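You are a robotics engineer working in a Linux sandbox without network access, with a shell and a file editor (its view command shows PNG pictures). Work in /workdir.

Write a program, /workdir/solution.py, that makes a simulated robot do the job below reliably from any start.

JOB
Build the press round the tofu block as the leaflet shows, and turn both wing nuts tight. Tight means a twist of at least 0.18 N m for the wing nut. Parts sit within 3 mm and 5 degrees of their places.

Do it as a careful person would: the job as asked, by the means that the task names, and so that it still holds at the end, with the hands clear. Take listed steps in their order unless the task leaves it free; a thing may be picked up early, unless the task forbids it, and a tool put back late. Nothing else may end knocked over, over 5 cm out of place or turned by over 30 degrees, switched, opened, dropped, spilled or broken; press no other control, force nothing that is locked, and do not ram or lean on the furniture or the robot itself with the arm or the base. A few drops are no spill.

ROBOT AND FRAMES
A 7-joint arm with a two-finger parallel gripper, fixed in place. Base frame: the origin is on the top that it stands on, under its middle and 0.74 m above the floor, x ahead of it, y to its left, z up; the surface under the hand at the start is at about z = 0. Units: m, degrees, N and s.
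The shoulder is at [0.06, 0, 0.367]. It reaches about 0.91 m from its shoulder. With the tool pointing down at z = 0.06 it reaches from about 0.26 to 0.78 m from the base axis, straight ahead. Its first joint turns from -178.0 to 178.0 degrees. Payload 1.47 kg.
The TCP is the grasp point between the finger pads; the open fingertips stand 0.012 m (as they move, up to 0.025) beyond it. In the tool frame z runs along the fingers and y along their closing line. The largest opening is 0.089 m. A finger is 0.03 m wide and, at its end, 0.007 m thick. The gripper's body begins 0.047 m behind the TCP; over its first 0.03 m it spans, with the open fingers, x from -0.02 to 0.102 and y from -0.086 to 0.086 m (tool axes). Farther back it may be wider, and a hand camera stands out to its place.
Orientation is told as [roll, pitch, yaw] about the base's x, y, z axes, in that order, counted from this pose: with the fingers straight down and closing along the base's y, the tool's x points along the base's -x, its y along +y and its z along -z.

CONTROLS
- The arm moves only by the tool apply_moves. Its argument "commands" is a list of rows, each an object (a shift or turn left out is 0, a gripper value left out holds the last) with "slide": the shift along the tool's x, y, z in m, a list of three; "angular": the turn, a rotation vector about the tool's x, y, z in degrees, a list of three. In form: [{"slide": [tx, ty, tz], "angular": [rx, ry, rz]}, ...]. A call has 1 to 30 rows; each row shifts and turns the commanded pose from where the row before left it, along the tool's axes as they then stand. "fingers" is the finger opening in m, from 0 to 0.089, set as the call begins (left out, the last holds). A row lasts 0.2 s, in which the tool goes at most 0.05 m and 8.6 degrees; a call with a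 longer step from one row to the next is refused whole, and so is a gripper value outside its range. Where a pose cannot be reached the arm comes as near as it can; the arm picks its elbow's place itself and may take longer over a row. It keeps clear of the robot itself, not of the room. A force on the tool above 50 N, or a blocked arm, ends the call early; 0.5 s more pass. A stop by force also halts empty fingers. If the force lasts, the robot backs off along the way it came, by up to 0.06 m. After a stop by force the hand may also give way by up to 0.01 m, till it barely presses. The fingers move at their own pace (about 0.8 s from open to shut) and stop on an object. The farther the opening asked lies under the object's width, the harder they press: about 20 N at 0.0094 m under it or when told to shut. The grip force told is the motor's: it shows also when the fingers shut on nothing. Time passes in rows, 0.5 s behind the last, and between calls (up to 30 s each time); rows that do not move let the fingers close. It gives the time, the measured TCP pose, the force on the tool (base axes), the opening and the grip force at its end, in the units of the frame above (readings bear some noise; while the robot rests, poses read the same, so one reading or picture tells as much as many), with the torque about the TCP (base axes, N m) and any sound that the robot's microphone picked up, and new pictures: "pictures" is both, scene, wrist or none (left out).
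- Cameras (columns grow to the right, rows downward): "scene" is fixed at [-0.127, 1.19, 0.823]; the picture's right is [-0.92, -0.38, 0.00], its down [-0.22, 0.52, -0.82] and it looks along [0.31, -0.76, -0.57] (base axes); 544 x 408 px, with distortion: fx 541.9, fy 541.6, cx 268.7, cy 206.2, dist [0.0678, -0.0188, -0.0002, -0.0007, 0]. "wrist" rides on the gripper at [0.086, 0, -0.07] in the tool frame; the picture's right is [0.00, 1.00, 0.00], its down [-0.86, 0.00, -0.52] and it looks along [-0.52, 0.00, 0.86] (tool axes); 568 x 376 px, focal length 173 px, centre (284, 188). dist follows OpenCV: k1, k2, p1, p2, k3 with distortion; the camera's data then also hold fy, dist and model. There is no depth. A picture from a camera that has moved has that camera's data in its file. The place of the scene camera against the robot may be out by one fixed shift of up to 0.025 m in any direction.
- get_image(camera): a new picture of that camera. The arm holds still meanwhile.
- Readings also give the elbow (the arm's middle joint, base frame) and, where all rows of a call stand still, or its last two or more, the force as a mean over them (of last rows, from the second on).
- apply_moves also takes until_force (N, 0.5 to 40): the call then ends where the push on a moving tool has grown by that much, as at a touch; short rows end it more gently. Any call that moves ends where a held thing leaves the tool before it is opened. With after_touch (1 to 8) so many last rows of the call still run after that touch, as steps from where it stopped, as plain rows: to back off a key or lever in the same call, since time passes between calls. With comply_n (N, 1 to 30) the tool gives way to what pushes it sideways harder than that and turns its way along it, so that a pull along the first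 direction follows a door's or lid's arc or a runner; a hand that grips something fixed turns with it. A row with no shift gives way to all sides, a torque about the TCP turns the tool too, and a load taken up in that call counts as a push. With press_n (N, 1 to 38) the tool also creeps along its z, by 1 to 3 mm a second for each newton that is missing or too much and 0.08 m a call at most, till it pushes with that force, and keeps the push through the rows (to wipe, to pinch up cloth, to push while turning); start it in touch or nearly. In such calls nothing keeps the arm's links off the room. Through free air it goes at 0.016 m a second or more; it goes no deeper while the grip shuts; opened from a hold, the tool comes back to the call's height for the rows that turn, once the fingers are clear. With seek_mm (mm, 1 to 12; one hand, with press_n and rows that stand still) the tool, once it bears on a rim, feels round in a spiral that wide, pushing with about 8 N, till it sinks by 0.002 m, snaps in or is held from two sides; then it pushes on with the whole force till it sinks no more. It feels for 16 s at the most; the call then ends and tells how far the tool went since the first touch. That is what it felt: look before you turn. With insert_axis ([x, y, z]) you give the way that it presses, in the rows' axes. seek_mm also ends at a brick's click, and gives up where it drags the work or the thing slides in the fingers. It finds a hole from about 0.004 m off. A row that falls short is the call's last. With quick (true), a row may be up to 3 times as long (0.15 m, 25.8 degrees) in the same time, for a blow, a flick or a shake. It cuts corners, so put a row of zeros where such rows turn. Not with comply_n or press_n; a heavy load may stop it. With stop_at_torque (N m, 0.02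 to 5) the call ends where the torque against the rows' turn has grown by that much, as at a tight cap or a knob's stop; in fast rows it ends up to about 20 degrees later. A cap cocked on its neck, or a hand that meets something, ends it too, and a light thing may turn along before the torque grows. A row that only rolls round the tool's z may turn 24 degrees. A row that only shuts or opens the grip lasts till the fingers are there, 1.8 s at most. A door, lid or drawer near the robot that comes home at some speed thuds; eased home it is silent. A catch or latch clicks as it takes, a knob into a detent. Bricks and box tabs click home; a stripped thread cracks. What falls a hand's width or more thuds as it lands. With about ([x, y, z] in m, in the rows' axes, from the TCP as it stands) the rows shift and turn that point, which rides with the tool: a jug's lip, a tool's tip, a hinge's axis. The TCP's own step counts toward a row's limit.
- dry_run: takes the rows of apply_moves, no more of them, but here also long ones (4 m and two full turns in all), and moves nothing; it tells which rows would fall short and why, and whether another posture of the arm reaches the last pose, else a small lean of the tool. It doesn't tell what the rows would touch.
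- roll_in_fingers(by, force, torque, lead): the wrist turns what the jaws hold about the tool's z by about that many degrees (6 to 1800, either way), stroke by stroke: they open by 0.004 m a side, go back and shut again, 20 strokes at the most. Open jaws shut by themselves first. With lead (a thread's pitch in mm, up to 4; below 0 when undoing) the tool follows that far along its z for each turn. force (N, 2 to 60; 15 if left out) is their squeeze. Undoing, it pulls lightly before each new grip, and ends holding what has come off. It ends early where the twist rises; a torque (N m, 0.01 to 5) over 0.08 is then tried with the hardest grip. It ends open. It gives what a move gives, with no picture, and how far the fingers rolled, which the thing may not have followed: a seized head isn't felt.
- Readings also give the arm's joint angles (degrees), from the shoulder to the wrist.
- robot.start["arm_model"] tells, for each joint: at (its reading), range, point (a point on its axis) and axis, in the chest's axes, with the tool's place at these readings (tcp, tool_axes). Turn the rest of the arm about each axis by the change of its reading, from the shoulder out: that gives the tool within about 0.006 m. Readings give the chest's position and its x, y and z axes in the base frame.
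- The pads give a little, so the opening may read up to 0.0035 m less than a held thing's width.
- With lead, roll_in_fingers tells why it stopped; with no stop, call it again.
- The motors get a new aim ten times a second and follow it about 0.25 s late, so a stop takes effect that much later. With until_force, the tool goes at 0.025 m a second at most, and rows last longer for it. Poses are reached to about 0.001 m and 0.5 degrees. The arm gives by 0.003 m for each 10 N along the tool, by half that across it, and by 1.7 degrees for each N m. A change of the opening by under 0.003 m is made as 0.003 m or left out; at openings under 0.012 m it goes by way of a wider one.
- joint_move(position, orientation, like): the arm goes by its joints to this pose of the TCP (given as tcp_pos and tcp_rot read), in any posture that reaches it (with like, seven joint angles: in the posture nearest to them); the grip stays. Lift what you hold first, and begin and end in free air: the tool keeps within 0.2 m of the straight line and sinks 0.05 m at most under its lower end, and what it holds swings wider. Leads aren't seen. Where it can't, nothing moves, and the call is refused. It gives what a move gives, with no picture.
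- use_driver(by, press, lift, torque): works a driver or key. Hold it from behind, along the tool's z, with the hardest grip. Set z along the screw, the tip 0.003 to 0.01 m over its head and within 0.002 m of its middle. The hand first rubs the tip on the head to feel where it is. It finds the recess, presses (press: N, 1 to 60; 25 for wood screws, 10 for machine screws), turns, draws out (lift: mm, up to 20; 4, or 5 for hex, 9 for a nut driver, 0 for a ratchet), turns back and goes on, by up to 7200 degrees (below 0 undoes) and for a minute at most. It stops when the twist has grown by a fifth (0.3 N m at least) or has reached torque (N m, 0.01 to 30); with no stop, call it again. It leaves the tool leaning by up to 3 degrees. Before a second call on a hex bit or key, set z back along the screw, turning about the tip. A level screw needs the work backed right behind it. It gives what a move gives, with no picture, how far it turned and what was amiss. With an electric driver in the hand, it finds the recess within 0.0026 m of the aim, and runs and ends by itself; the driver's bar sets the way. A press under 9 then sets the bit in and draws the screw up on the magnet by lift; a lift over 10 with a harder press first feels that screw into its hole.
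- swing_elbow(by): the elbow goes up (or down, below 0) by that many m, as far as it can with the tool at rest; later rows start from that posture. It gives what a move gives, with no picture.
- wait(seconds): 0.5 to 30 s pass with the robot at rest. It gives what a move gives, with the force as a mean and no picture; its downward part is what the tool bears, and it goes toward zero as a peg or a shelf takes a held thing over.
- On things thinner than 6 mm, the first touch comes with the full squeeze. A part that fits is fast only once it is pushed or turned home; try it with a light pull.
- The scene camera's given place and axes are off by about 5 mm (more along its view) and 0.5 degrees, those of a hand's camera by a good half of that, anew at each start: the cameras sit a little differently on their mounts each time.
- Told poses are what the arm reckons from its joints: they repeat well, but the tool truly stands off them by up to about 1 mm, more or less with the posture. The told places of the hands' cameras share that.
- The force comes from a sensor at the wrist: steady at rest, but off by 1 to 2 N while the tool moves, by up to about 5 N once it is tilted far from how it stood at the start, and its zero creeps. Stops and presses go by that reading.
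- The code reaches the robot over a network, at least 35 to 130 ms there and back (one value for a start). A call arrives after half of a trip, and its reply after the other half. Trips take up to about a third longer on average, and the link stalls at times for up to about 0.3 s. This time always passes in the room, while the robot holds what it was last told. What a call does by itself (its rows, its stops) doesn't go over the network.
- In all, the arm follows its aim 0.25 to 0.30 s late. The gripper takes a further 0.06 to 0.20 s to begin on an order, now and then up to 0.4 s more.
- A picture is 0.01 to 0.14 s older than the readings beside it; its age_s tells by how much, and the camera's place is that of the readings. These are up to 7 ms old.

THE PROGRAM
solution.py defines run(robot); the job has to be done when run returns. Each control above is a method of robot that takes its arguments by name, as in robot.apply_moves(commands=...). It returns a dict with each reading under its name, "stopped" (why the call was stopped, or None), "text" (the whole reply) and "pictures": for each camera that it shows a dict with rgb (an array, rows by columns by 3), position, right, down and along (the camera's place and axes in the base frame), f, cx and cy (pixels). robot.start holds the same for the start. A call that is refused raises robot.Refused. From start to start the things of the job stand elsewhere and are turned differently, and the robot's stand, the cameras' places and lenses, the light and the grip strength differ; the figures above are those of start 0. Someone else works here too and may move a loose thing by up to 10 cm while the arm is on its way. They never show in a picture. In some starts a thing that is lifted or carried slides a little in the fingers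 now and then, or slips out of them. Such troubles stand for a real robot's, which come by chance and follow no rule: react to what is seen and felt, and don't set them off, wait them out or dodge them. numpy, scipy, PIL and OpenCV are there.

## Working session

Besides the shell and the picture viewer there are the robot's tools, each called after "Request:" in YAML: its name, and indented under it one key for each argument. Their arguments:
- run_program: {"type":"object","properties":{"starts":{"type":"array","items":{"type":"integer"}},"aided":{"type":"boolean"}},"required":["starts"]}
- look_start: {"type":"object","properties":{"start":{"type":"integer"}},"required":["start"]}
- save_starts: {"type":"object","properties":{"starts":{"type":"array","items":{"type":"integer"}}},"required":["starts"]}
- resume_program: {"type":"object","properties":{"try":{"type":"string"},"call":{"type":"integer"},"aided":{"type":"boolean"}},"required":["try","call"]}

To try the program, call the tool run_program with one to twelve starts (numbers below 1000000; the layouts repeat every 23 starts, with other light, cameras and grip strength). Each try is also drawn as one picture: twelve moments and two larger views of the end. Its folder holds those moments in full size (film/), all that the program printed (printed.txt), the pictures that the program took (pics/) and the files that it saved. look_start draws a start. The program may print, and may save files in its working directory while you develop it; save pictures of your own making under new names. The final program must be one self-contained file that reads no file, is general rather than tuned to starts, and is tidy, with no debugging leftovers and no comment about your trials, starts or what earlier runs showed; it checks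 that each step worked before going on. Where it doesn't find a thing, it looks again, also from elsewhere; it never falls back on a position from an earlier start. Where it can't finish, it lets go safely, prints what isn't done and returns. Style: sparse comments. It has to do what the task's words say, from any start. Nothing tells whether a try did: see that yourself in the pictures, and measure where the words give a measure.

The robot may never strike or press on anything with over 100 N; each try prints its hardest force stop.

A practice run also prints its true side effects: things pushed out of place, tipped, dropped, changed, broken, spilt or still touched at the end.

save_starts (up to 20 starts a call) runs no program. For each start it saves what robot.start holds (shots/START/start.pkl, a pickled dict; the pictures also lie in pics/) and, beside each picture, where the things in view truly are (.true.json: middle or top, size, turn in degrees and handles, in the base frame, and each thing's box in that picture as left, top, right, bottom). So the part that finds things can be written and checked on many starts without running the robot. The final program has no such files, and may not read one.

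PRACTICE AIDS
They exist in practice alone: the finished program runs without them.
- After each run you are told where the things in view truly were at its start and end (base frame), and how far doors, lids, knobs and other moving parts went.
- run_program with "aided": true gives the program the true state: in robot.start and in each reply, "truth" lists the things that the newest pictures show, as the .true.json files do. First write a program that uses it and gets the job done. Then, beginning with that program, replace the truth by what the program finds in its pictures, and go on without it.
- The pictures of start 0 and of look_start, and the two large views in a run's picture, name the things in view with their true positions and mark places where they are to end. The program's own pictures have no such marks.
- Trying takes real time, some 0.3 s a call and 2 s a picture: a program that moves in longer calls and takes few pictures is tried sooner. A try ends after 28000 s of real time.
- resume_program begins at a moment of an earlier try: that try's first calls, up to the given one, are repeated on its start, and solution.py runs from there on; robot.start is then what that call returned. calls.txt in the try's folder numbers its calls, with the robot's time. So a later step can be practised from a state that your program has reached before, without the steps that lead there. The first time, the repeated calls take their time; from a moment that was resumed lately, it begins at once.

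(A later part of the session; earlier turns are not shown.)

```bash
cd /workdir; cat src/c_fit.py src/c_gind.py src/e_bench.py
```

```text
# ---------------------------------------------------------------- pictures and edge fitting

class View:
    """A wrist picture with the pose of the camera that took it."""

    def __init__(self, picture, camera, tool, opening):
        self.rgb, self.camera, self.tool, self.opening = picture["rgb"], camera, tool, opening
        self.focal, self.middle = picture["f"], np.array([picture["cx"], picture["cy"]]) - 0.5
        self.tone = cv2.GaussianBlur(self.rgb.astype(np.float32) + 25, (0, 0), 0.6)
        self.colours = np.log(self.tone) @ np.float32([[1, 0, 0], [-1, 1, 1], [0, -1, 0]])
        hand = np.zeros(self.rgb.shape[:2], np.uint8)
        for piece in finger_pieces(opening) + [box(30, 50, (-80, -50))]:
            cv2.fillConvexPoly(hand, cv2.convexHull(self.project(tool(piece)).astype(np.int32)), 1)
        self.clear = 1 - cv2.dilate(hand, np.ones((5, 5)))

    def project(self, points):
        local = (np.asarray(points) - self.camera.p) @ self.camera.R
        return self.middle + self.focal * local[..., :2] / np.maximum(local[..., 2:], 1e-4)

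    def cast(self, points, z):
        """Where the lines of sight through the points meet a level."""
        eye = self.camera.p
        return eye + (points - eye) * (eye[2] - z) / np.maximum(eye[2] - points[:, 2:], 0.01)

    def shows(self, pixels, border=3):
        size = np.array(self.clear.shape[::-1])
        inside = np.all((pixels >= border) & (pixels <= size - 1 - border), axis=-1)
        at = np.clip(pixels, 0, size - 1).round().astype(int)
        return inside & (self.clear[at[..., 1], at[..., 0]] > 0)


def sample(image, pixels):
    pixels = np.clip(pixels, -9, 9999).astype(np.float32)
    return cv2.remap(image, pixels[..., 0], pixels[..., 1], cv2.INTER_LINEAR, borderMode=cv2.BORDER_REPLICATE)


class Edges:
    """The edge points of a posed solid that a view shows, and the picture's edges next to them."""

    def __init__(self, view, solid, pose, others, reach):
        index = solid.edges_seen_from(pose.inv()(view.camera.p))
        points = pose(solid.points[index])
        keep = view.shows(view.project(points))
        for other, place in others:
            keep[keep] = ~other.hides(place.inv()(points[keep]), place.inv()(view.camera.p))
        self.view, self.index, self.points = view, index[keep], points[keep]
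        self.pixels = view.project(self.points)
        run = view.project(self.points + solid.stretches[self.index] @ pose.R.T / 2) - self.pixels
        self.length = np.minimum(np.linalg.norm(run, axis=1), 1.5)
        self.normals = unit(run)[:, ::-1] * [1, -1]
        self.offset = self.strength = np.zeros(len(run))
        if len(run):
            self._search(unit(run), solid.kind[self.index], reach)

    def _search(self, run, kind, reach):
        steps = np.arange(-2 * reach - 4, 2 * reach + 5) / 2
        line = self.pixels[:, None] + steps[:, None] * self.normals[:, None]
        tone = sum(sample(self.view.tone, line + k * run[:, None]) for k in (-1, 0, 1))
        tone /= np.sqrt(tone.mean(1, keepdims=True) * tone.min(1, keepdims=True))
        step = np.sqrt(((tone[:, 4:-2] - tone[:, 2:-4]) ** 2).mean(2))
        ridge = (tone[:, 3:-3] - (tone[:, 6:] + tone[:, :-6]) / 2).mean(2)
        response = np.where(kind[:, None] == STEP, step, np.maximum(ridge * kind[:, None], 0))
        before, at, after, steps = response[:, :-2], response[:, 1:-1], response[:, 2:], steps[4:-4]
        peaks = at * ((at >= before) & (at > after))
        best = np.arange(len(at)), (np.minimum(peaks, 0.08) * np.exp(-(steps / reach) ** 2)).argmax(1)
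        bend = np.maximum(2 * at[best] - before[best] - after[best], 1e-9)
        self.offset = steps[best[1]] + np.clip((after[best] - before[best]) / bend / 4, -0.25, 0.25)
        self.strength = np.clip((peaks[best] - 0.012) / 0.04, 0, 1)

    def slopes(self):
        """How many pixels each point moves across its edge for a metre along each axis."""
        camera = self.view.camera
        local = (self.points - camera.p) @ camera.R
        back = -(self.normals * local[:, :2]).sum(1, keepdims=True) / local[:, 2:]
        return np.hstack([self.normals, back]) * self.view.focal / local[:, 2:] @ camera.R.T

    def agreement(self, within=0.8):
        return self.strength * np.exp(-(self.offset / within) ** 2)


def robust_step(jacobian, offsets, weights, stiffness, pull, scale):
    step = np.zeros(len(pull))
    for _ in range(4):
        w = weights / (1 + ((offsets - jacobian @ step) / scale) ** 2) ** 2
        step = np.linalg.solve(jacobian.T * w @ jacobian + stiffness, jacobian.T * w @ offsets - stiffness @ pull)
    return step


def nudged(pose, step):
    return Pose(pose.p + step[:3], cv2.Rodrigues(step[3:6])[0] @ pose.R)


FREE = (20, 20, 20, 30, 30, 30)
FLAT = (20, 20, 0.1, 0.01, 0.01, 30)


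def fit(solid, pose, views, others=(), slack=FREE, reaches=(6, 4, 3, 2, 2), axes=np.eye(3)):
    """Moves a solid onto the pictures' edges. slack is its freedom along and about the axes (mm, degrees).

    Returns the pose and the share of its edges that the pictures bear out."""
    frame = np.kron(np.eye(2), axes)
    stiffness = frame @ np.diag((np.array(slack) * np.repeat([MM, np.pi / 180], 3)) ** -2.0) @ frame.T
    moved, score = np.zeros(6), 0.0
    for reach in reaches if views else ():
        found = [Edges(view, solid, pose, others, reach) for view in views]
        points, slopes, offsets, length, strength, agreement = (
            np.concatenate(c) for c in zip(*[(e.points, e.slopes(), e.offset, e.length, e.strength, e.agreement())
                                             for e in found]))
        if len(points) < 12:
            return pose, 0.0
        step = robust_step(np.hstack([slopes, np.cross(points - pose.p, slopes)]), offsets, length * strength,
                           stiffness, moved, reach / 2)
        pose, moved, score = nudged(pose, step), moved + step, agreement @ length / length.sum()
    return pose, score


def calibrate(base, views, reaches=(8, 6, 4, 4, 3, 3, 2, 2, 2, 2)):
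    """Fits the base and the camera's seat on its mount together. Returns both, and the fit's score."""
    slack = np.array([*FLAT, 5, 5, 8, 0.7, 0.7, 0.7]) * np.tile(np.repeat([MM, np.pi / 180], 3), 2)
    cameras, seat, moved, score = [view.camera for view in views], Pose(), np.zeros(12), 0.0
    for reach in reaches:
        rows = []
        for view, camera in zip(views, cameras):
            eye = view.camera = camera @ seat
            e = Edges(view, BASE, base, (), reach)
            slopes = e.slopes()
            jacobian = [slopes, np.cross(e.points - base.p, slopes),
                        -slopes @ eye.R, -np.cross(e.points - eye.p, slopes) @ eye.R]
            rows.append((np.hstack(jacobian), e.offset, e.length, e.strength, e.agreement()))
        jacobian, offsets, length, strength, agreement = map(np.concatenate, zip(*rows))
        step = robust_step(jacobian, offsets, length * strength, np.diag(slack ** -2.0), moved, reach / 2)
        base, seat, moved = nudged(base, step), nudged(seat, step[6:]), moved + step
        score = agreement @ length / length.sum()
    for view, camera in zip(views, cameras):
        view.camera = camera
    return base, seat, score


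def fit_in_hand(kind, pose, view):
    """Fits a held part, which can slide down and swivel between the pads. Returns the score and the pose."""
    tool = view.tool
    if kind is not NUT:
        faces = [np.cross(np.cross(pose.z, tool.y), pose.z), pose.z] if kind is COLLAR else pose.R.T
        face = max(faces, key=lambda axis: abs(axis @ tool.y))
        pose = pose.turned(swing(face * np.sign(face @ tool.y), tool.y), tool.p)
        pose = pose.shifted(tool.y * (tool.y @ (tool.p - pose.p)))
    slack = {TOFU: (3, 0.5, 0.5, 2, 2, 0.5), LONG_SIDE: (1, 0.5, 1, 0.2, 0.2, 0.5), NUT: (3, 0.5, 2, 0.5, 3, 0.5),
             SHORT_SIDE: (0.5, 0.5, 1, 0.2, 0.2, 0.5)}.get(kind, (3, 0.5, 1, 0.3, 1, 0.5))
    up = way_out(tool)
    fits = [fit(kind, pose.shifted(-slid * MM * up), [view], slack=slack, axes=np.stack([np.cross(tool.y, up), tool.y, up], 1))
            for slid in ((0,) if kind is SHORT_SIDE else (0, 5, 10))]
    best = max(fits, key=lambda result: result[1])
    return (best if best[1] > fits[0][1] + 0.08 else fits[0])[::-1]


# ---------------------------------------------------------------- finding things

def silhouette(shape, outlines):
    mask = np.zeros(shape, np.uint8)
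    for outline in outlines:
        cv2.fillConvexPoly(mask, cv2.convexHull((np.clip(outline, -9999, 9999) * 8).astype(np.int32)), 1, shift=3)
    return mask


def level_grid(spot, z, cell, half):
    ticks = np.arange(-half, half + 1) * cell
    return np.stack(np.broadcast_arrays(spot[0] + ticks, spot[1] + ticks[:, None], z), -1)


def views_of(spot, views, count=3, spread=0.03):
    """The views that show a spot best."""
    around = spot + spread * np.array([0 * X, X, -X, Y, -Y])
    worth = [view.shows(view.project(around)).mean() ** 2 / np.linalg.norm(view.camera.p - spot) for view in views]
    return [views[i] for i in np.argsort(worth)[::-1][:count] if worth[i] > 0.4]


def apart(found, distance, angle=360):
    """The scored poses that aren't like a better one, best first."""
    kept = []
    for score, pose in sorted(found, key=lambda item: -item[0]):
        if all(pose.distance(other) > distance or pose.angle(other) > angle for other in kept):
            kept.append(pose)
            yield score, pose


def base_sightings(view, cell=2.5 * MM):
    """Where a view shows the base's white outline between its two dark grooves."""
    pattern = np.zeros((281, 281), np.float32)
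    for tone, x, y in (0.8, 45, 29), (0, 43, 27), (-1, 75, (31, 41)), (-1, 75, (-41, -31)):
        pattern[silhouette(pattern.shape, [box(x, y, (0,))[:, :2] * 4 / cell + 140]) > 0] = tone
    grid = level_grid(view.tool.p, BASE_TOP * MM, cell, 150)
    tone = sample(view.colours[..., 2], view.project(grid))
    detail = (tone - cv2.GaussianBlur(tone, (0, 0), 3)) * view.shows(view.project(grid))
    for yaw in range(0, 180, 3):
        turned = cv2.warpAffine(pattern, cv2.getRotationMatrix2D((140, 140), -yaw, 1), pattern.shape)
        turned = cv2.GaussianBlur(turned, (0, 0), 3)[::4, ::4]
        match = cv2.matchTemplate(detail, turned - cv2.GaussianBlur(turned, (0, 0), 3), cv2.TM_CCORR)
        _, best, _, at = cv2.minMaxLoc(match / np.sqrt(cv2.blur(detail ** 2, (61, 61)) + 1e-3)[35:-35, 35:-35])
        yield best, Pose(grid[at[1] + 35, at[0] + 35], turn(Z, yaw)).at_height(0)


def sightings(kind, rests, views, spot, radius):
    """For each way a thing could rest near a spot, the place where its outline best encloses its colour."""
    sizes = np.sort(kind.high - kind.low)
    cell = np.clip(np.sqrt(sizes[1] * sizes[2]) / 20, 1.8 * MM, 8 * MM)
    half, play = int(1.25 * kind.radius / cell) + 4, int(radius / cell) + 1
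    level = spot[2] + 0.01
    grid = level_grid(spot, level, cell, half + play)
    pixels = [view.project(grid) for view in views]
    seen = np.float32([view.shows(at, 0) for view, at in zip(views, pixels)])
    maps = np.float32([kind.likeness(sample(view.colours, at)) for view, at in zip(views, pixels)])
    maps *= seen / np.maximum(seen.sum(0), 1)
    if not views or cv2.blur(maps.sum(0), (5, 5))[half:-half, half:-half].max() < 0.15:
        return
    for rest, period in rests:
        height = spot[2] - (kind.corners @ rest[2]).min()
        for yaw in np.arange(0, period, 15 if kind.radius < 0.06 else 7.5):
            pose, contrast = Pose([*spot[:2], height], turn(Z, yaw) @ rest), 0
            for view, alike in zip(views, maps):
                shadows = [view.cast(pose(piece), level) for piece in kind.pieces]
                inside = silhouette((2 * half + 1,) * 2, [(s - spot)[:, :2] / cell + half for s in shadows])
                rim = inside - cv2.erode(inside, np.ones((9, 9)))
                ring = cv2.dilate(inside, np.ones((7, 7))) - inside
                kernel = np.float32(rim / max(rim.sum(), 1) - ring / max(ring.sum(), 1))
                contrast = contrast + cv2.matchTemplate(alike, kernel, cv2.TM_CCORR)
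            _, best, _, at = cv2.minMaxLoc(contrast)
            yield best, pose.shifted(np.array([at[0] - play, at[1] - play, 0]) * cell)


def colour_contrast(kind, pose, views):
    """How much more a posed thing has its colour than its surroundings do."""
    within, around = [], []
    for view in views:
        inside = silhouette(view.clear.shape, [view.project(pose(piece)) for piece in kind.pieces])
        ring = cv2.dilate(inside, np.ones((7, 7))) - inside
        within += list(kind.likeness(view.colours[inside & view.clear > 0]))
        around += list(kind.likeness(view.colours[ring & view.clear > 0]))
    return np.mean(within) - np.mean(around) if within and around else 0.0


# ---------------------------------------------------------------- what lies where

SURE = 0.3


class Thing:
    def __init__(self, kind, pose):
        self.kind, self.pose = kind, pose

    def __iter__(self):
        return iter((self.kind, self.pose))

    top = property(lambda self: self.pose(self.kind.corners)[:, 2].max())


class Bench:
    def __init__(self, base):
        self.base = Thing(BASE, base)
        self.boards, self.fixtures, self.loose, self.seated = [], [Thing(ROBOT_STAND, Pose())], [], []

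    def things(self, but=None):
        return [t for t in [self.base] + self.fixtures + self.loose + self.seated if t is not but]

    def floor(self, points):
        """The height of the table, board or base plate under the points."""
        level = np.zeros(np.shape(points)[:-1])
        for kind, pose in self.boards + [self.base]:
            size = kind.pieces[0].max(0)
            level = np.where(np.all(np.abs(pose.inv()(points))[..., :2] < size[:2], axis=-1), size[2], level)
        return level

    def move_base(self, pose):
        for thing in self.seated:
            thing.pose = pose @ self.base.pose.inv() @ thing.pose
        self.base.pose = pose

    def find_surroundings(self, views):
        def best(kind, found):
            return max((fit(kind, pose, views_of(pose.p, views, 4, 0.15), slack=FLAT, reaches=(12, 9, 6, 4, 3, 2))
                        for _, pose in itertools.islice(apart(found, 0.03, 5), 25)),
                       key=lambda result: result[1], default=(None, 0))

        middle = self.base.pose.p
        for kind in RACK, BOARD:
            pose, score = best(kind, sightings(kind, kind.rests, views, middle, 0.5))
            self.boards += [Thing(kind, pose)] * int(score > SURE)
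        facing = [(middle + turn(Z, yaw) @ (0.3 * Y), [(turn(Z, yaw), 1)]) for yaw in range(0, 360, 6)]
        pose, score = best(LEAFLET, [s for spot, rests in facing
                                     for s in sightings(LEAFLET, rests, views_of(spot, views, 4, 0.15), spot, 0.1)])
        self.fixtures += [Thing(LEAFLET, pose)] * int(score > SURE)

    def read_rack(self, rack, views):
        """Finds which way round the rack lies, and the sides that stand in its holders."""
        ways = []
        for pose in (rack @ Pose(R=turn(Z, yaw)) for yaw in range(0, 360, 90)):
            holders = Thing(HOLDERS, pose)
            sides = [Thing(kind, kind.resting(pose @ seat(*at), at[2] * MM)) for kind, at in RACK_SLOTS]
            fits = [self.settle(*side, views_of(side.pose.p, views), [holders] + [s for s in sides if s is not side])
                    for side in sides]
            seen = [Thing(side.kind, place) for side, (score, place) in zip(sides, fits) if score > SURE]
            ways.append((sum(score for score, _ in fits), holders, seen))
        _, holders, seen = max(ways, key=lambda way: way[0])
        self.fixtures.append(holders)
        self.loose += seen

    def settle(self, kind, pose, views, others):
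        """Fits a loose thing to the pictures, lying flat or across an edge. Returns how sure that is, and the pose."""
        level = self.floor(pose.p)
        levels = np.unique(self.floor(pose(kind.corners * 1.15)))
        slack = (20, 20, 1, 8, 8, 30) if kind is NUT and pose.tilt > 45 else FLAT
        shifts = [0 * X] + [sign * 7 * MM * unit(np.cross(Z, pose.x)) for sign in SIGNS if kind.radius > 0.05]
        fits = [fit(kind, kind.resting(pose, level).shifted(shift), views, others, slack) for shift in shifts]
        fits += [fit(kind, kind.resting(pose, other), views, others, slack) for other in levels if other != level]
        pose, score = max(fits, key=lambda result: result[1])
        if len(levels) > 1:
            leaning, better = fit(kind, pose, views, others, (20, 20, 4, 8, 8, 30), (6, 6, 4, 3, 2, 2))
            if better > score + 0.05:
                pose, score = leaning, better
        return score * np.sqrt(np.clip(colour_contrast(kind, pose, views) / 0.45, 0, 1)), pose

    def candidates(self, kind, views, spots, radius, but=None, tries=8):
        """Scored poses for things of a kind near the spots, best first."""
        others = self.things(but)

        def vacant(pose):
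            return all(other.distance(place.inv()(pose.p[None]))[0] > 2 * MM for other, place in others)

        found = [(score, pose) for spot in spots for score, pose in
                 sightings(kind, kind.rests, views_of(spot, views), [*spot[:2], self.floor(spot)], radius)]
        likely = itertools.islice((pose for _, pose in apart(found, kind.radius / 2, 25) if vacant(pose)), tries)
        fitted = [self.settle(kind, pose, views_of(pose.p, views), others) for pose in likely]
        return list(apart([item for item in fitted if item[0] > SURE and vacant(item[1])], 0.8 * kind.radius))

    def free_seats(self, kind):
        taken = [self.base.pose.inv() @ thing.pose for thing in self.seated if thing.kind is kind]
        return [seat for seat in SEATS[kind] if all(seat.distance(other) > 0.02 for other in taken)]

    def missing(self, kind):
        return len(SEATS[kind]) - sum(thing.kind is kind for thing in self.loose + self.seated)

    def search(self, views, spots, sure):
        for kind in filter(self.missing, SEATS):
            found = self.candidates(kind, views, spots, 0.06, tries=14 * self.missing(kind))[:self.missing(kind)]
            self.loose += [Thing(kind, right_way_up(kind, pose)) for score, pose in found if score > sure]

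    def take_stock(self, views):
        """Looks for the parts that aren't accounted for: on the boards first, then farther round them."""
        grid = level_grid(self.base.pose.p, 0, 0.12, 7).reshape(-1, 3)
        distance = np.min([np.linalg.norm(grid - pose.p, axis=1) for _, pose in self.boards + [self.base]], axis=0)
        self.search(views, grid[distance < 0.22], 0.5)
        self.search(views, grid[distance < 0.4], 0.4)
```

```bash
cd /workdir; cat dev/trace.py dev/rs.py dev/rep.py dev/sm.sh dev/lg.sh dev/rv.py dev/sub.py
```

```text
import time as _t, traceback as _tb
_N0=[0]; _B=[None]; _V=[]; _depth=[0]
def _fmt(a):
    if isinstance(a,Pose): return show(a)
    if isinstance(a,Thing): return f'{getattr(a.kind,"name","?")} {show(a.pose)}'
    if isinstance(a,Kind): return a.name
    if isinstance(a,(float,np.floating)): return f'{a:.4g}'
    if isinstance(a,(int,str,bool,np.ndarray,np.bool_,type(None))): return str(a)
    if isinstance(a,tuple): return '('+', '.join(map(_fmt,a))+')'
    return '.'
_N={'tofu':'tofu block','lid':'press lid','bar':'press bar','collar':'black collar','wing nut':'wing nut','long side':'long mould side','short side':'short mould side','base':'tofu press base'}
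_LAST={}
def _tr(th):
    T=[t for t in _LAST.get('truth') or [] if t['name']==_N.get(th.kind.name)]
    if not T: return ''
    t=min(T,key=lambda t:np.linalg.norm(th.pose.p-t['centre']))
    return f" TRUE d {((th.pose.p-t['centre'])*1000).round(1)} yaw {t['yaw']} tilt {t['tilt']}"
def _wrap(cls,name):
    f=getattr(cls,name)
    def g(self,*a,**k):
        _B[0]=self; ind=' '*_depth[0]; short=name in('recognise','inspect_grip','sight','confirm','locate_base')
        if not short: log(ind+'>',name,*[_fmt(x) for x in a],f'call {_LAST["n"]}')
        if name in('mount_part','insert','screw_down','line_up','take','put_down','tighten','approach','recover','inspect_press'): _S[(_LAST['n'],name)]=_full(self,a)
        _depth[0]+=1
        try: r=f(self,*a,**k)
        except Exception as e: log(ind+'!',name,repr(e)[:200]); raise
        finally: _depth[0]-=1
        if name in('recognise',): log(ind+'=',name,_fmt(r),_fmt(a[0]),_tr(a[0]),f'v{len(_V)-1}')
        if name=='confirm': log(ind+'=',name,_fmt(r),show(self.bench.base.pose.inv()@a[0].pose),_tr(a[0]),f'v{len(_V)-1}')
        if name=='inspect_grip': log(ind+'=',name,_fmt(r),'vs grasp',show(self.grasp.tool@self.in_hand),_tr(self.held),f'v{len(_V)-1}')
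        if name in('sight','locate_base'): log(ind+'=',name,_fmt(r),show(self.bench.base.pose),_tr(self.bench.base))
        if name in('survey_boards','look_round'):
            for t in self.bench.loose: log(ind+'   ',_fmt(t))
        if _V and name in('recognise','inspect_grip','sight','confirm'): _V[-1]['after']=_state(self)
        return r
    setattr(cls,name,g)
_S={}
_KN={id(v):k for k,v in globals().items() if isinstance(v,Solid)}
def _pp(p): return p and (p.p.tolist(),p.R.tolist())
def _full(s,a):
    b=s.bench; L=lambda ts:[(_KN[id(t.kind)],_pp(t.pose)) for t in ts]; g=s.grasp
    return dict(base=_pp(b.base.pose),boards=L(b.boards),fixtures=L(b.fixtures),loose=L(b.loose),seated=L(b.seated),mount=_pp(s.mount),aim=_pp(s.arm.aim),
        held=b.loose.index(s.held) if s.held in b.loose else None,in_hand=_pp(s.in_hand),grasp=g and (_pp(g.tool),float(g.width),float(g.opening),int(g.stops)),seat=[_pp(x) for x in a if isinstance(x,Pose)])
def _restore(s,d):
    L=lambda ts:[Thing(globals()[k],Pose(*p)) for k,p in ts]; b=s.bench=Bench(Pose(*d['base']))
    b.boards,b.fixtures,b.loose,b.seated=L(d['boards']),L(d['fixtures']),L(d['loose']),L(d['seated']); s.mount=Pose(*d['mount']); s.arm.aim=Pose(*d['aim'])
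    if d['held'] is not None:
        s.held=b.loose[d['held']]; s.in_hand=Pose(*d['in_hand']); t,w,o,n=d['grasp']; s.grasp=Grasp(Pose(*t),w/MM,(o-w)/MM,0,n)
    _B[0]=s
    return [Pose(*p) for p in d['seat']]
def _state(s): return s.bench and [(t.kind.name,t.pose.p,t.pose.R,t is getattr(s,'held',None)) for t in [s.bench.base]+s.bench.loose+s.bench.seated]
for _c in (Scout,)+tuple(Builder.__mro__[:-2]):
    for _n in list(_c.__dict__):
        if callable(_c.__dict__[_n]) and _n not in('__init__','look','rise','room','outline','aloft','aim_at','check_grip','awkwardness','holding','height_over','release','withdraw','touch_down','parts_left','present_grasp'): _wrap(_c,_n)
_look=Scout.look
def _lk(s):
    v=_look(s); h=getattr(s,'in_hand',None)
    _V.append(dict(png=cv2.imencode('.png',v.rgb)[1],f=v.focal,c=v.middle+0.5,cam=(v.camera.p,v.camera.R),tool=(v.tool.p,v.tool.R),w=v.opening,before=_state(s),in_hand=h and (h.p,h.R),truth=_LAST.get('truth'))); return v
Scout.look=_lk
class _R:
    def __init__(s,r): s.r=r; s.start=r.start; s.Refused=r.Refused; _LAST['n']=_N0[0]
    def __getattr__(s,n):
        def f(**k):
            _LAST['n']+=1
            try: r=getattr(s.r,n)(**k)
            except s.Refused as e: _LAST['n']-=1; log('   refused',n,e,np.round(k.get('like',0))); raise
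            if n=='get_image': _LAST['truth']=r.get('truth')
            if n=='joint_move': log(' '*_depth[0]+'  j',_LAST['n'],'t',r['clock'],(np.array(r['tcp_pos'])*1000).round(),np.round(k['like']),np.round(np.subtract(r['joint angles'],k['like'])),'w',round(r['gripper_width']*1000,1),'g',r['gripper_force'],(r['stopped'] or '')[:60],*[l for l in r['text'].split('\n') if 'heard' in l])
            if n=='apply_moves':
                c=k['commands']; o={a:round(float(b),4) if isinstance(b,float) else b for a,b in k.items() if a not in('commands','insert_axis')}
                extra=[l for l in r['text'].split('\n') if 'sound' in l.lower() or 'heard' in l.lower() or 'note' in l.lower() or 'first touch' in l]
                log(' '*_depth[0]+'  m',_LAST['n'],len(c),(np.sum([x['slide'] for x in c],0)*1000).round(1),o,'t',r['clock'],(np.array(r['tcp_pos'])*1000).round(1),r['tcp_rot'],'w',round(r['gripper_width']*1000,1),'g',r['gripper_force'],'F',r['ft_force'],'T',r['ft_torque'],(r['stopped'] or '')[:60],*[l[-32:] if 'first touch' in l else l for l in extra])
            return r
        return f
_run=run
def run(robot):
    t=_t.process_time()
    try: _run(_R(robot))
    except Exception: print(_tb.format_exc()[-900:])
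    print('cpu',round(_t.process_time()-t),'pics',len(_V),'clock',_B[0].arm.reply['clock'])
    pickle.dump(_V,open('views.pkl','wb')); pickle.dump(_S,open('states.pkl','wb'))
"rs.py run call [experiment.py]: builds solution.py that resumes from a logged state"
import sys,glob,pickle,os
run,call=sys.argv[1],int(sys.argv[2])
S=pickle.load(open(glob.glob(f'/workdir/runs/{run.replace("_","_start")}{"" if "_" in run else "*"}/states.pkl')[0],'rb'))
keys=[k for k in S if k[0]==call]
if not keys: print(list(S)); sys.exit(1)
t=f"\n_D={S[keys[0]]!r}\n_N0[0]={call}\n"
if len(sys.argv)>3: t+=open(sys.argv[3]).read()+"\ndef _run(robot):\n    b=Builder(robot); exp(b,*_restore(b,_D))\n"
else: t+="Builder.survey=lambda s:_restore(s,_D)\n"
open('/workdir/tmp/rs_.py','w').write(t); os.system('/workdir/mk.sh dev/trace.py tmp/rs_.py'); print(keys)
"compact report on runs"
import sys,glob,re
for f in sorted(sum([glob.glob(f'/workdir/runs/{r}_*/log.txt') for r in sys.argv[1:]],[]),key=lambda f:(f[14:17],int(re.search(r'start(\d+)',f)[1]))):
    L=open(f).read().split('\n'); out=[]; n=0; last=''
    for l in L:
        w=l.split()
        if not w: continue
        if w[0] in 'mj' and len(w)>2: n=w[1]
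        if l.startswith('> mount_part'): out.append('|'+l[13:15]+n)
        if 'seek_mm' in l: out.append('s' if 'sank' in l else 'S')
        if '> put_down' in l: out.append('p')
        if 'heard' in l or 'thud' in l: out.append(f'(snd {n})')
        if 'left the tool' in l: out.append(f'(left {n})')
        if w[0]=='!' and l.split('(',1)[1]+n!=last: last=l.split('(',1)[1]+n; out.append(f' !{w[1]}@{n} ')
    print(f[14:-8].replace('start',''),''.join(out))
#!/bin/bash
# summary of a run's log
if [[ $1 == *_* ]]; then f=/workdir/runs/${1/_/_start}/log.txt; else f=$(ls /workdir/runs/$1*/log.txt|head -1); fi
grep -v '^ *[mj] ' $f | grep -v '> travel\|> let_go\|> lower\|> look_at\|= sight\|> line_up\|> take\|> squeeze\|> present' | grep -v '^ \{4,\}[a-z].* rpy'| sed 's/  */ /g; s/\[ /[/g; s/\. / /g; s/\.\]/]/g; s/ \]/]/g' | cut -c1-150
#!/bin/bash
# lg.sh run from to
if [[ $1 == *_* ]]; then f=/workdir/runs/${1/_/_start}/log.txt; else f=$(ls /workdir/runs/$1*/log.txt|head -1); fi
awk -v a=$2 -v b=$3 '{ if ($1=="m"||$1=="j") n=$2; else if (NF>1 && $(NF-1)=="call") n=$NF; if (n>=a && n<=b) print }' $f | sed "s/^ *//; s/  */ /g; s/, /,/g; s/\[ /[/g; s/\. / /g; s/\.\]/]/g; s/ \]/]/g; s/until_force/uf/; s/'//g; s/: the force on the tool changed.*/ F/; s/ t [0-9.]* / /" | cut -c1-${4:-230}
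from v import *
BYNAME={k.name:k for k in list(SEATS)+[BASE]}
def rviews(run): return pickle.load(open(sorted(glob.glob(f'/workdir/runs/{run}*/views.pkl'))[0] if '_' not in run else f'/workdir/runs/{run.replace("_","_start")}/views.pkl','rb'))
def mk(x): return View(dict(rgb=cv2.imdecode(x['png'],1),f=x['f'],cx=x['c'][0],cy=x['c'][1]),Pose(*x['cam']),Pose(*x['tool']),x['w'])
def items(x,key='after'): return [(BYNAME[n],Pose(p,R)) for n,p,R,h in x.get(key) or x['before'] or []]
if __name__=='__main__':
    ims=[]; sc=float(sys.argv[1])
    for a in sys.argv[2:]:
        if not a.lstrip('-').isdigit() or a.startswith('0') and len(a)>1: V=rviews(a); continue
        x=V[abs(int(a))]; im=draw(mk(x),[] if a[0]=='-' else items(x),sc); cv2.putText(im,a,(3,18),0,0.6,(0,0,255),2); ims.append(im)
    cv2.imwrite('/workdir/tmp/n.png',tile(ims,1 if len(ims)==1 else 2 if len(ims)<=4 or sc>1 else 3))
def sub(f,a,b):
    f='/workdir/'+f; s=open(f).read(); assert s.count(a)==1,(f,a,s.count(a)); open(f,'w').write(s.replace(a,b))
def cut(f,a,b,new):
    "replace from marker a up to (not including) marker b"
    f='/workdir/'+f; s=open(f).read(); assert s.count(a)==1,(f,a,s.count(a)); i=s.index(a); j=s.index(b,i+1) if b else len(s); open(f,'w').write(s[:i]+new+s[j:])
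```

View /workdir/start0/pics/000_scene.png

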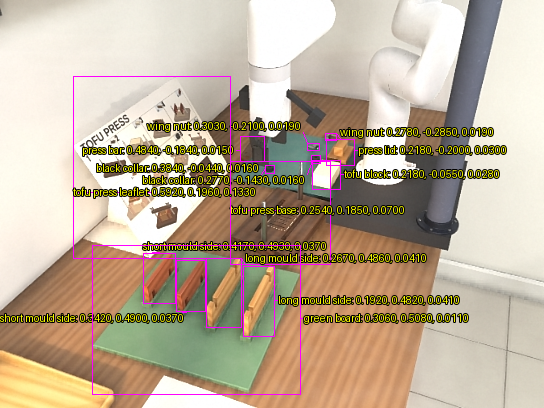

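```bash
cd /workdir; python3 dev/rep.py 025; for s in 2 4 6 1; do echo == $s; grep -n -B6 -A3 'refused' runs/025_start$s/log.txt | sed 's/  */ /g' | cut -c1-220 | head -30; done
```

```text
025_0 |to36p !inspect_grip@76 |lo110|lo134s|sh157|sh182(snd 196)(left 196)(left 196) !travel@196 (left 196) !take@210 (left 227) !inspect_grip@227 (left 245) !inspect_grip@245  !approach@253  !approach@258  !approach@263  !approach@268  !approach@273  !approach@278  !mount_part@283 
025_1 |to36 !take@44  !take@59  !travel@66  !travel@72  !travel@78  !travel@84  !travel@90  !travel@96  !travel@102  !travel@108  !mount_part@112 
025_2 |to36|lo61|lo85S|sh114|sh138(snd 152)(left 152)(left 152) !travel@152 (left 152)|li182 !travel@186  !travel@188 
025_3 |to36(snd 53)(left 53)(left 53) !travel@53 (left 53)(left 74)(left 80) !inspect_grip@81 (left 98)|lo113s|lo136s|sh159|sh184s|li214|ba241SSSSS !insert@272 ps|co310|co333|wi357p|wi492p
025_4 |to36|lo66|lo90|sh114|sh139|li169 !travel@174  !travel@179 
025_6 |to36(left 47)(left 48)|lo61|lo90s|sh113S|sh142|li167 !travel@170  !travel@172 
025_7 |to36|lo61|lo85|sh112|sh137|li162|ba186S|co210|co234|wi260p(left 284)|wi398 !inspect_grip@410  !approach@418  !approach@423  !approach@428  !approach@433  !approach@438  !approach@443  !approach@448  !approach@453  !approach@458  !mount_part@463 
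025_9 |to36(left 46)(left 48)(left 49)(left 50)(left 52) !inspect_grip@55 |lo91(snd 105)(left 105)(left 105) !travel@105 (left 105)ppppppp !take@260 p !mount_part@284 
== 2
284- = confirm 0.8342 [-52.4 -0.6 55.1] rpy [ 0. -0.7 -89.8] TRUE d [0.2 0.4 0.1] yaw 134.0 tilt 0 v51
285-> mount_part lid call 183
286- > find lid call 183
287- > approach lid [ 123. -187.1 28.4] rpy [-0.2 0.3 78.1] . call 183
288- > travel [ 122.8 -186.9 210.1] rpy [179.8 0.3 78.1] [ 122.8 -186.9 72.4] rpy [179.8 0.3 78.1] [ 122.9 -186.9 55. ] rpy [179.8 0.3 78.1] call 183
289- m 184 6 [ 28. -0.1 -77.5] {} t 341.2 [474.1 -14.4 214.1] [-0.2, 20.0, 133.8] w 20.0 g 0.0 F [-0.5, 0.1, -0.8] T [-0.05, -0.11, 0.03] 
290: refused joint_move it found no way there; nothing moved [ -39. -65. -40. 176. -39. 68. -120.]
291- j 185 t 344.0 [ 290. -196. 227.] [ -0. -36. -39. 162. -40. 49. -19.] [ 1. -0. -1. -0. -0. 0. 0.] w 20.0 g 0.0 
292: refused joint_move it found no way there; nothing moved [ -39. -65. -40. 176. -39. 68. -120.]
293- j 186 t 345.9 [ 194. -207. 221.] [-19. -51. -40. 169. -40. 59. -70.] [-1. 0. 1. -0. 1. -0. -1.] w 20.0 g 0.1 
294: refused joint_move it found no way there; nothing moved [ -39. -65. -40. 176. -39. 68. -120.]
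295: refused joint_move it found no way there; nothing moved [-29. -58. -40. 172. -39. 63. -95.]
296- ! travel Failed("the arm can't go there (it found no way there; nothing moved)")
297- ! approach Failed("the arm can't go there (it found no way there; nothing moved)")
298- > recover lid [ 123. -187.1 28.4] rpy [-0.2 0.3 78.1] . [ 0.123 -0.1871 0.0284] call 186
299- m 187 1 [0. 0. 0.] {'fingers': 0.089} t 347.7 [ 193.8 -207.2 220.9] [2.3, -3.5, -135.6] w 88.8 g 0.1 F [0.1, 0.0, -0.6] T [0.0, 0.0, 0.01] 
300- > look_round [ 0.123 -0.1871 0.0284] call 187
301- > look_at [ 0.123 -0.1871 0.0284] -80 call 187
302- > travel [ 174.1 -184.6 250. ] rpy [-180. 0. -151.4] call 187
303: refused joint_move it found no way there; nothing moved [-60. -52. 2. 170. 1. 62. 92.]
304: refused joint_move it found no way there; nothing moved [-40. -51. -19. 169. -19. 60. 11.]
305: refused joint_move it found no way there; nothing moved [-30. -51. -29. 169. -29. 59. -30.]
306- j 188 t 349.2 [ 190. -206. 229.] [-25. -50. -34. 169. -34. 59. -50.] [-0. 0. 0. 0. 0. -0. -0.] w 88.8 g 0.1 
307: refused joint_move it found no way there; nothing moved [-30. -51. -29. 169. -29. 59. -30.]
308- ! travel Failed("the arm can't go there (it found no way there; nothing moved)")
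309- ! look_at Failed("the arm can't go there (it found no way there; nothing moved)")
310- ! look_round Failed("the arm can't go there (it found no way there; nothing moved)")
== 4
73- m 49 6 [0. 0. 0.] {} t 100.6 [213.9 65.6 49.7] [-5.9, 15.0, -93.0] w 49.7 g 5.7 F [-0.1, -1.1, -0.3] T [0.11, -0.03, -0.02] 
74- m 50 5 [ 4.1 -1.7 -15.4] {} t 102.3 [213.7 65.9 65.5] [-6.0, 15.0, -93.1] w 49.7 g 5.2 F [0.2, -0.1, -2.2] T [0.03, 0.02, 0.01] 
75- = inspect_grip 0.3862 vs grasp [-0.3 1.6 -1. ] rpy [ 1.1 -0.6 -0.5] TRUE d [-0.2 -0.3 -1. ] yaw -92.0 tilt 1 v17
76- > line_up [ 0. 0. 46.] rpy [ 0. 0. 180.] call 51
77- > travel [319.7 293.1 225.3] rpy [-174.9 -14.3 -13.4] [319.7 293.1 68.6] rpy [-174.9 -14.3 -13.4] call 51
78- m 52 9 [ 41.4 -16.9 -154.7] {} t 105.1 [213.7 66. 226.2] [-6.0, 14.9, -93.1] w 49.7 g 5.0 F [0.2, -0.4, -1.8] T [0.05, 0.02, -0.01] 
79: refused joint_move it found no way there; nothing moved [ 83. -13. -32. 150. -32. 34. 90.]
80: refused joint_move it found no way there; nothing moved [ 25. -16. -4. 154. -93. -8. 76.]
81- j 53 t 106.8 [334. 180. 249.] [ -4. -17. 9. 156. -123. -30. 69.] [-2. -0. 1. 0. 1. -0. -1.] w 49.7 g 4.7 
82: refused joint_move it found no way there; nothing moved [ 25. -16. -4. 154. -93. -8. 76.]
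83- j 54 t 108.0 [375. 222. 270.] [ 10. -17. 3. 155. -107. -19. 72.] [-2. -0. 2. 0. 1. -0. -1.] w 49.7 g 4.5 
84- j 55 t 109.2 [402. 253. 286.] [ 25. -16. -4. 154. -93. -8. 76.] [ 1. 0. -0. -0. -1. 0. 1.] w 49.7 g 4.9 
85: refused joint_move it found no way there; nothing moved [ 83. -13. -32. 150. -32. 34. 90.]
86: refused joint_move it found no way there; nothing moved [ 55. -15. -18. 152. -63. 13. 84.]
87- j 56 t 110.5 [412. 273. 288.] [ 40. -15. -12. 153. -78. 3. 80.] [-2. 0. 2. 0. 0. -0. 0.] w 49.7 g 4.4 
88- j 57 t 111.7 [404. 285. 276.] [ 55. -15. -18. 152. -63. 13. 84.] [-3. 0. 3. 0. 2. -1. -1.] w 49.7 g 4.2 
89- j 58 t 113.3 [320. 293. 225.] [ 83. -13. -32. 150. -32. 34. 90.] [-4. 1. 4. 0. 2. -1. -1.] w 49.2 g 4.2 
--
227- m 150 5 [ 5.5 0. -15. ] {} t 262.5 [418.8 567.3 94. ] [0.1, 20.0, -88.9] w 9.9 g 25.0 F [0.2, -0.3, -0.1] T [0.02, 0.01, 0.01] 
228- = inspect_grip 0.9149 vs grasp [-0.4 -0.1 -0.5] rpy [ 0. 0. -0.2] TRUE d [-0.4 -0.2 -0.5] yaw -89.0 tilt 0 v41
229- > line_up [52. 0. 55.] rpy [ 0. 0. 90.] call 151
230- > travel [267.6 296.9 253.5] rpy [-180. -20. 77.7] [267.6 296.9 96.4] rpy [-180. -20. 77.7] call 151
231- m 152 9 [ 45.7 -6.3 -153.2] {} t 265.1 [412.7 558. 253.9] [0.2, 20.0, -88.9] w 9.9 g 24.7 F [0.4, -0.7, -0.6] T [0.1, 0.03, 0.02] 
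232- j 153 t 267.1 [253. 331. 285.] [ 55. -22. -0. 150. 18. 41. -48.] [-2. 0. 2. -0. 1. 0. -1.] w 9.9 g 24.8 
233: refused joint_move it found no way there; nothing moved [ 11. -22. 32. 150. -159. -35. 130.]
234- j 154 t 269.9 [329. 388. 359.] [ 32. -22. 17. 150. -70. 3. 40.] [-1. -0. 1. 0. 2. -0. -1.] w 9.9 g 24.5 
235: refused joint_move it found no way there; nothing moved [ 11. -22. 32. 150. -159. -35. 130.]
236: refused joint_move it found no way there; nothing moved [ 21. -22. 25. 150. -113. -16. 84.]
237- j 155 t 271.4 [291. 390. 338.] [ 26. -22. 22. 150. -91. -7. 62.] [ 1. 0. -1. 0. 1. 0. -1.] w 9.9 g 25.2 
238- j 156 t 272.8 [251. 360. 298.] [ 21. -22. 25. 150. -113. -16. 84.] [ 2. 0. -2. -0. -2. 0. 2.] w 9.9 g 24.7 
== 6
108- m 72 5 [ 0. 0. -16.] {} t 130.3 [265.6 583.9 98.7] [0.1, 0.1, -90.6] w 10.0 g 20.8 F [-0.3, 0.0, -1.0] T [-0.01, -0.04, 0.0] 
109- = inspect_grip 0.768 vs grasp [ 0.3 0.2 -0.1] rpy [-0.1 -0.4 0.8] TRUE d [-0.2 0.7 -0.3] yaw -91.0 tilt 0 v23
110- > line_up [ 0. -36. 51.] rpy [0. 0. 0.] call 73
111- > travel [316.4 320.2 258. ] rpy [179.9 -0.3 -17.9] [316.4 320.2 93.1] rpy [179.9 -0.3 -17.9] call 73
112- m 74 9 [ 0. 0. -159.5] {} t 132.8 [266.1 584.1 258. ] [0.0, 0.0, -90.6] w 10.0 g 21.3 F [0.1, -0.3, -0.6] T [0.05, 0.02, -0.01] 
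113- j 75 t 135.0 [167. 315. 262.] [ 73. -22. -3. 150. 2. 52. -20.] [ 0. 0. -0. -0. -0. 0. 0.] w 10.0 g 20.8 
114: refused joint_move it found no way there; nothing moved [ 26. -22. 35. 150. 164. -52. -96.]
115- j 76 t 137.4 [329. 377. 366.] [ 49. -22. 16. 150. 83. 0. -58.] [ 1. 0. -1. -0. 0. -0. -1.] w 10.0 g 21.0 
116: refused joint_move it found no way there; nothing moved [ 26. -22. 35. 150. 164. -52. -96.]
117: refused joint_move it found no way there; nothing moved [ 38. -22. 25. 150. 123. -26. -77.]
118- j 77 t 138.8 [365. 307. 355.] [ 44. -22. 20. 150. 103. -13. -68.] [ 2. 0. -1. 0. -2. -1. 2.] w 10.0 g 20.7 
119- j 78 t 140.0 [362. 225. 328.] [ 38. -22. 25. 150. 123. -26. -77.] [ 2. 0. -2. 0. -2. -1. 2.] w 10.0 g 20.8 
120- j 79 t 141.6 [230. 106. 275.] [ 26. -22. 35. 150. 164. -52. -96.] [-0. 0. 0. 0. 0. -0. 0.] w 10.0 g 20.2 
--
187- m 124 5 [ 5.5 0. -15. ] {} t 215.9 [341. 576.1 94. ] [0.0, 20.1, -90.7] w 10.0 g 20.8 F [-0.2, -0.1, -0.4] T [0.04, -0.03, 0.0] 
188- = inspect_grip 0.8076 vs grasp [0.3 0.6 0. ] rpy [-0. -0.1 0.8] TRUE d [0.7 0.9 0.1] yaw -91.0 tilt 0 v35
189- > line_up [-52. 0. 55.] rpy [ 0. 0. 90.] call 125
190- > travel [353.2 267. 253. ] rpy [180. -20. 72.4] [353.2 267. 95.8] rpy [180. -20. 72.4] call 125
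191- m 126 9 [ 54.4 0. -149.4] {} t 218.5 [340.9 575.7 252.9] [0.0, 20.1, -90.7] w 10.0 g 20.8 F [0.2, -0.1, -0.2] T [0.05, 0.01, 0.01] 
192- j 127 t 220.3 [230. 362. 294.] [ 60. -22. 2. 150. 14. 36. -38.] [-2. -0. 2. 0. 1. 0. -1.] w 10.0 g 20.8 
193: refused joint_move it found no way there; nothing moved [ 16. -22. 16. 150. -161. -37. 126.]
194- j 128 t 222.8 [325. 389. 368.] [ 37. -22. 10. 150. -73. -1. 44.] [-1. -0. 1. 1. 5. -1. -4.] w 10.0 g 20.6 
195: refused joint_move it found no way there; nothing moved [ 16. -22. 16. 150. -161. -37. 126.]
196: refused joint_move it found no way there; nothing moved [ 26. -22. 14. 150. -115. -19. 83.]
197- j 129 t 224.1 [299. 379. 349.] [ 31. -22. 13. 151. -91. -10. 61.] [ 1. -0. -1. 2. 6. -0. -7.] w 10.0 g 20.7 
198- j 130 t 225.3 [270. 342. 312.] [ 26. -22. 14. 150. -115. -19. 83.] [-2. -0. 2. 1. 4. -1. -4.] w 10.0 g 21.0 
199- j 131 t 227.0 [247. 176. 249.] [ 16. -22. 16. 150. -161. -37. 126.] [-4. -0. 3. 0. 2. -1. -3.] w 10.0 g 21.2 
--
253- = confirm 0.8207 [51.9 -1. 55.4] rpy [ 0.8 0.5 -89.8] TRUE d [-0. 1.5 0.3] yaw 72.0 tilt 0 v44
254-> mount_part lid call 168
== 1
73- > look_at [0.204 0.0015 0.0278] -80 call 46
74- > travel [270.8 51.5 250. ] rpy [180. 0. -79.4] call 46
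75- m 47 8 [ 38.3 31.4 -142.6] {} t 98.1 [206.6 2.7 209.4] [12.3, 14.6, 88.5] w 88.7 g 0.0 F [0.0, -0.1, -0.7] T [-0.02, 0.03, -0.01] 
76- j 48 t 100.0 [271. 51. 250.] [ 69. -21. -45. 145. 161. -51. -62.] [-0. 0. -0. -0. 0. -0. -1.] w 88.7 g 0.0 
77- > look_at [0.204 0.0015 0.0278] 80 call 49
78- > travel [271.8 -47. 250. ] rpy [180. 0. 80.6] call 49
79: refused joint_move it found no way there; nothing moved [-11. -52. -2. 170. -1. 62. -92.]
80- j 50 t 102.7 [486. 21. 369.] [ 29. -36. -23. 158. 80. 5. -77.] [-1. 0. 0. 0. -1. 0. 1.] w 88.7 g 0.1 
81- j 51 t 106.0 [272. -47. 250.] [-11. -52. -2. 170. -1. 62. -92.] [ 1. -0. -1. 0. -1. 0. 1.] w 88.7 g 0.0 
82- = recognise 0.739 collar [316. 69.6 13.8] rpy [-3.1 1.8 -2.5] TRUE d [-0. 0.6 -2.2] yaw 144.0 tilt 0 v18
--
131- wing nut [328.4 -42.2 18.3] rpy [ 91.9 -1.9 -45.2]
132- lid [ 189.4 -143.1 30. ] rpy [ 0. 0. 85.3]
133- tofu [201.8 2.1 27.7] rpy [-0. -0. 85.]
134- > find tofu call 65
135- > approach tofu [201.8 2.1 27.7] rpy [-0. -0. 85.] . call 65
136- > travel [207.5 1.6 207.5] rpy [-168. -0. 85.] [207.5 1.6 72.6] rpy [-168. -0. 85.] [203.6 1.9 54.2] rpy [-168. -0. 85.] call 65
137: refused joint_move it found no way there; nothing moved [ -30. -61. 34. 175. 28. 77. -110.]
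138- j 66 t 140.3 [240. -18. 236.] [ -19. -57. 14. 172. 12. 69. -100.] [ 2. 0. -2. -0. -2. -0. 2.] w 88.7 g 0.0 
139: refused joint_move it found no way there; nothing moved [ -30. -61. 34. 175. 28. 77. -110.]
140: refused joint_move it found no way there; nothing moved [ -23. -59. 23. 174. 19. 73. -104.]
141: refused joint_move it found no way there; nothing moved [ -20. -58. 18. 173. 15. 71. -101.]
142- ! travel Failed("the arm can't go there (it found no way there; nothing moved)")
143- ! approach Failed("the arm can't go there (it found no way there; nothing moved)")
144- > recover tofu [201.8 2.1 27.7] rpy [-0. -0. 85.] . [0.2018 0.0021 0.0277] call 66
--
165- wing nut [328.6 -42.4 18.3] rpy [ 92.2 -15.5 -43.1]
166- lid [ 189.3 -143. 30. ] rpy [ 0. 0. 85.2]
167- tofu [201.8 2.7 27.7] rpy [-0. 0. 84.9]
168- > find tofu call 71
```

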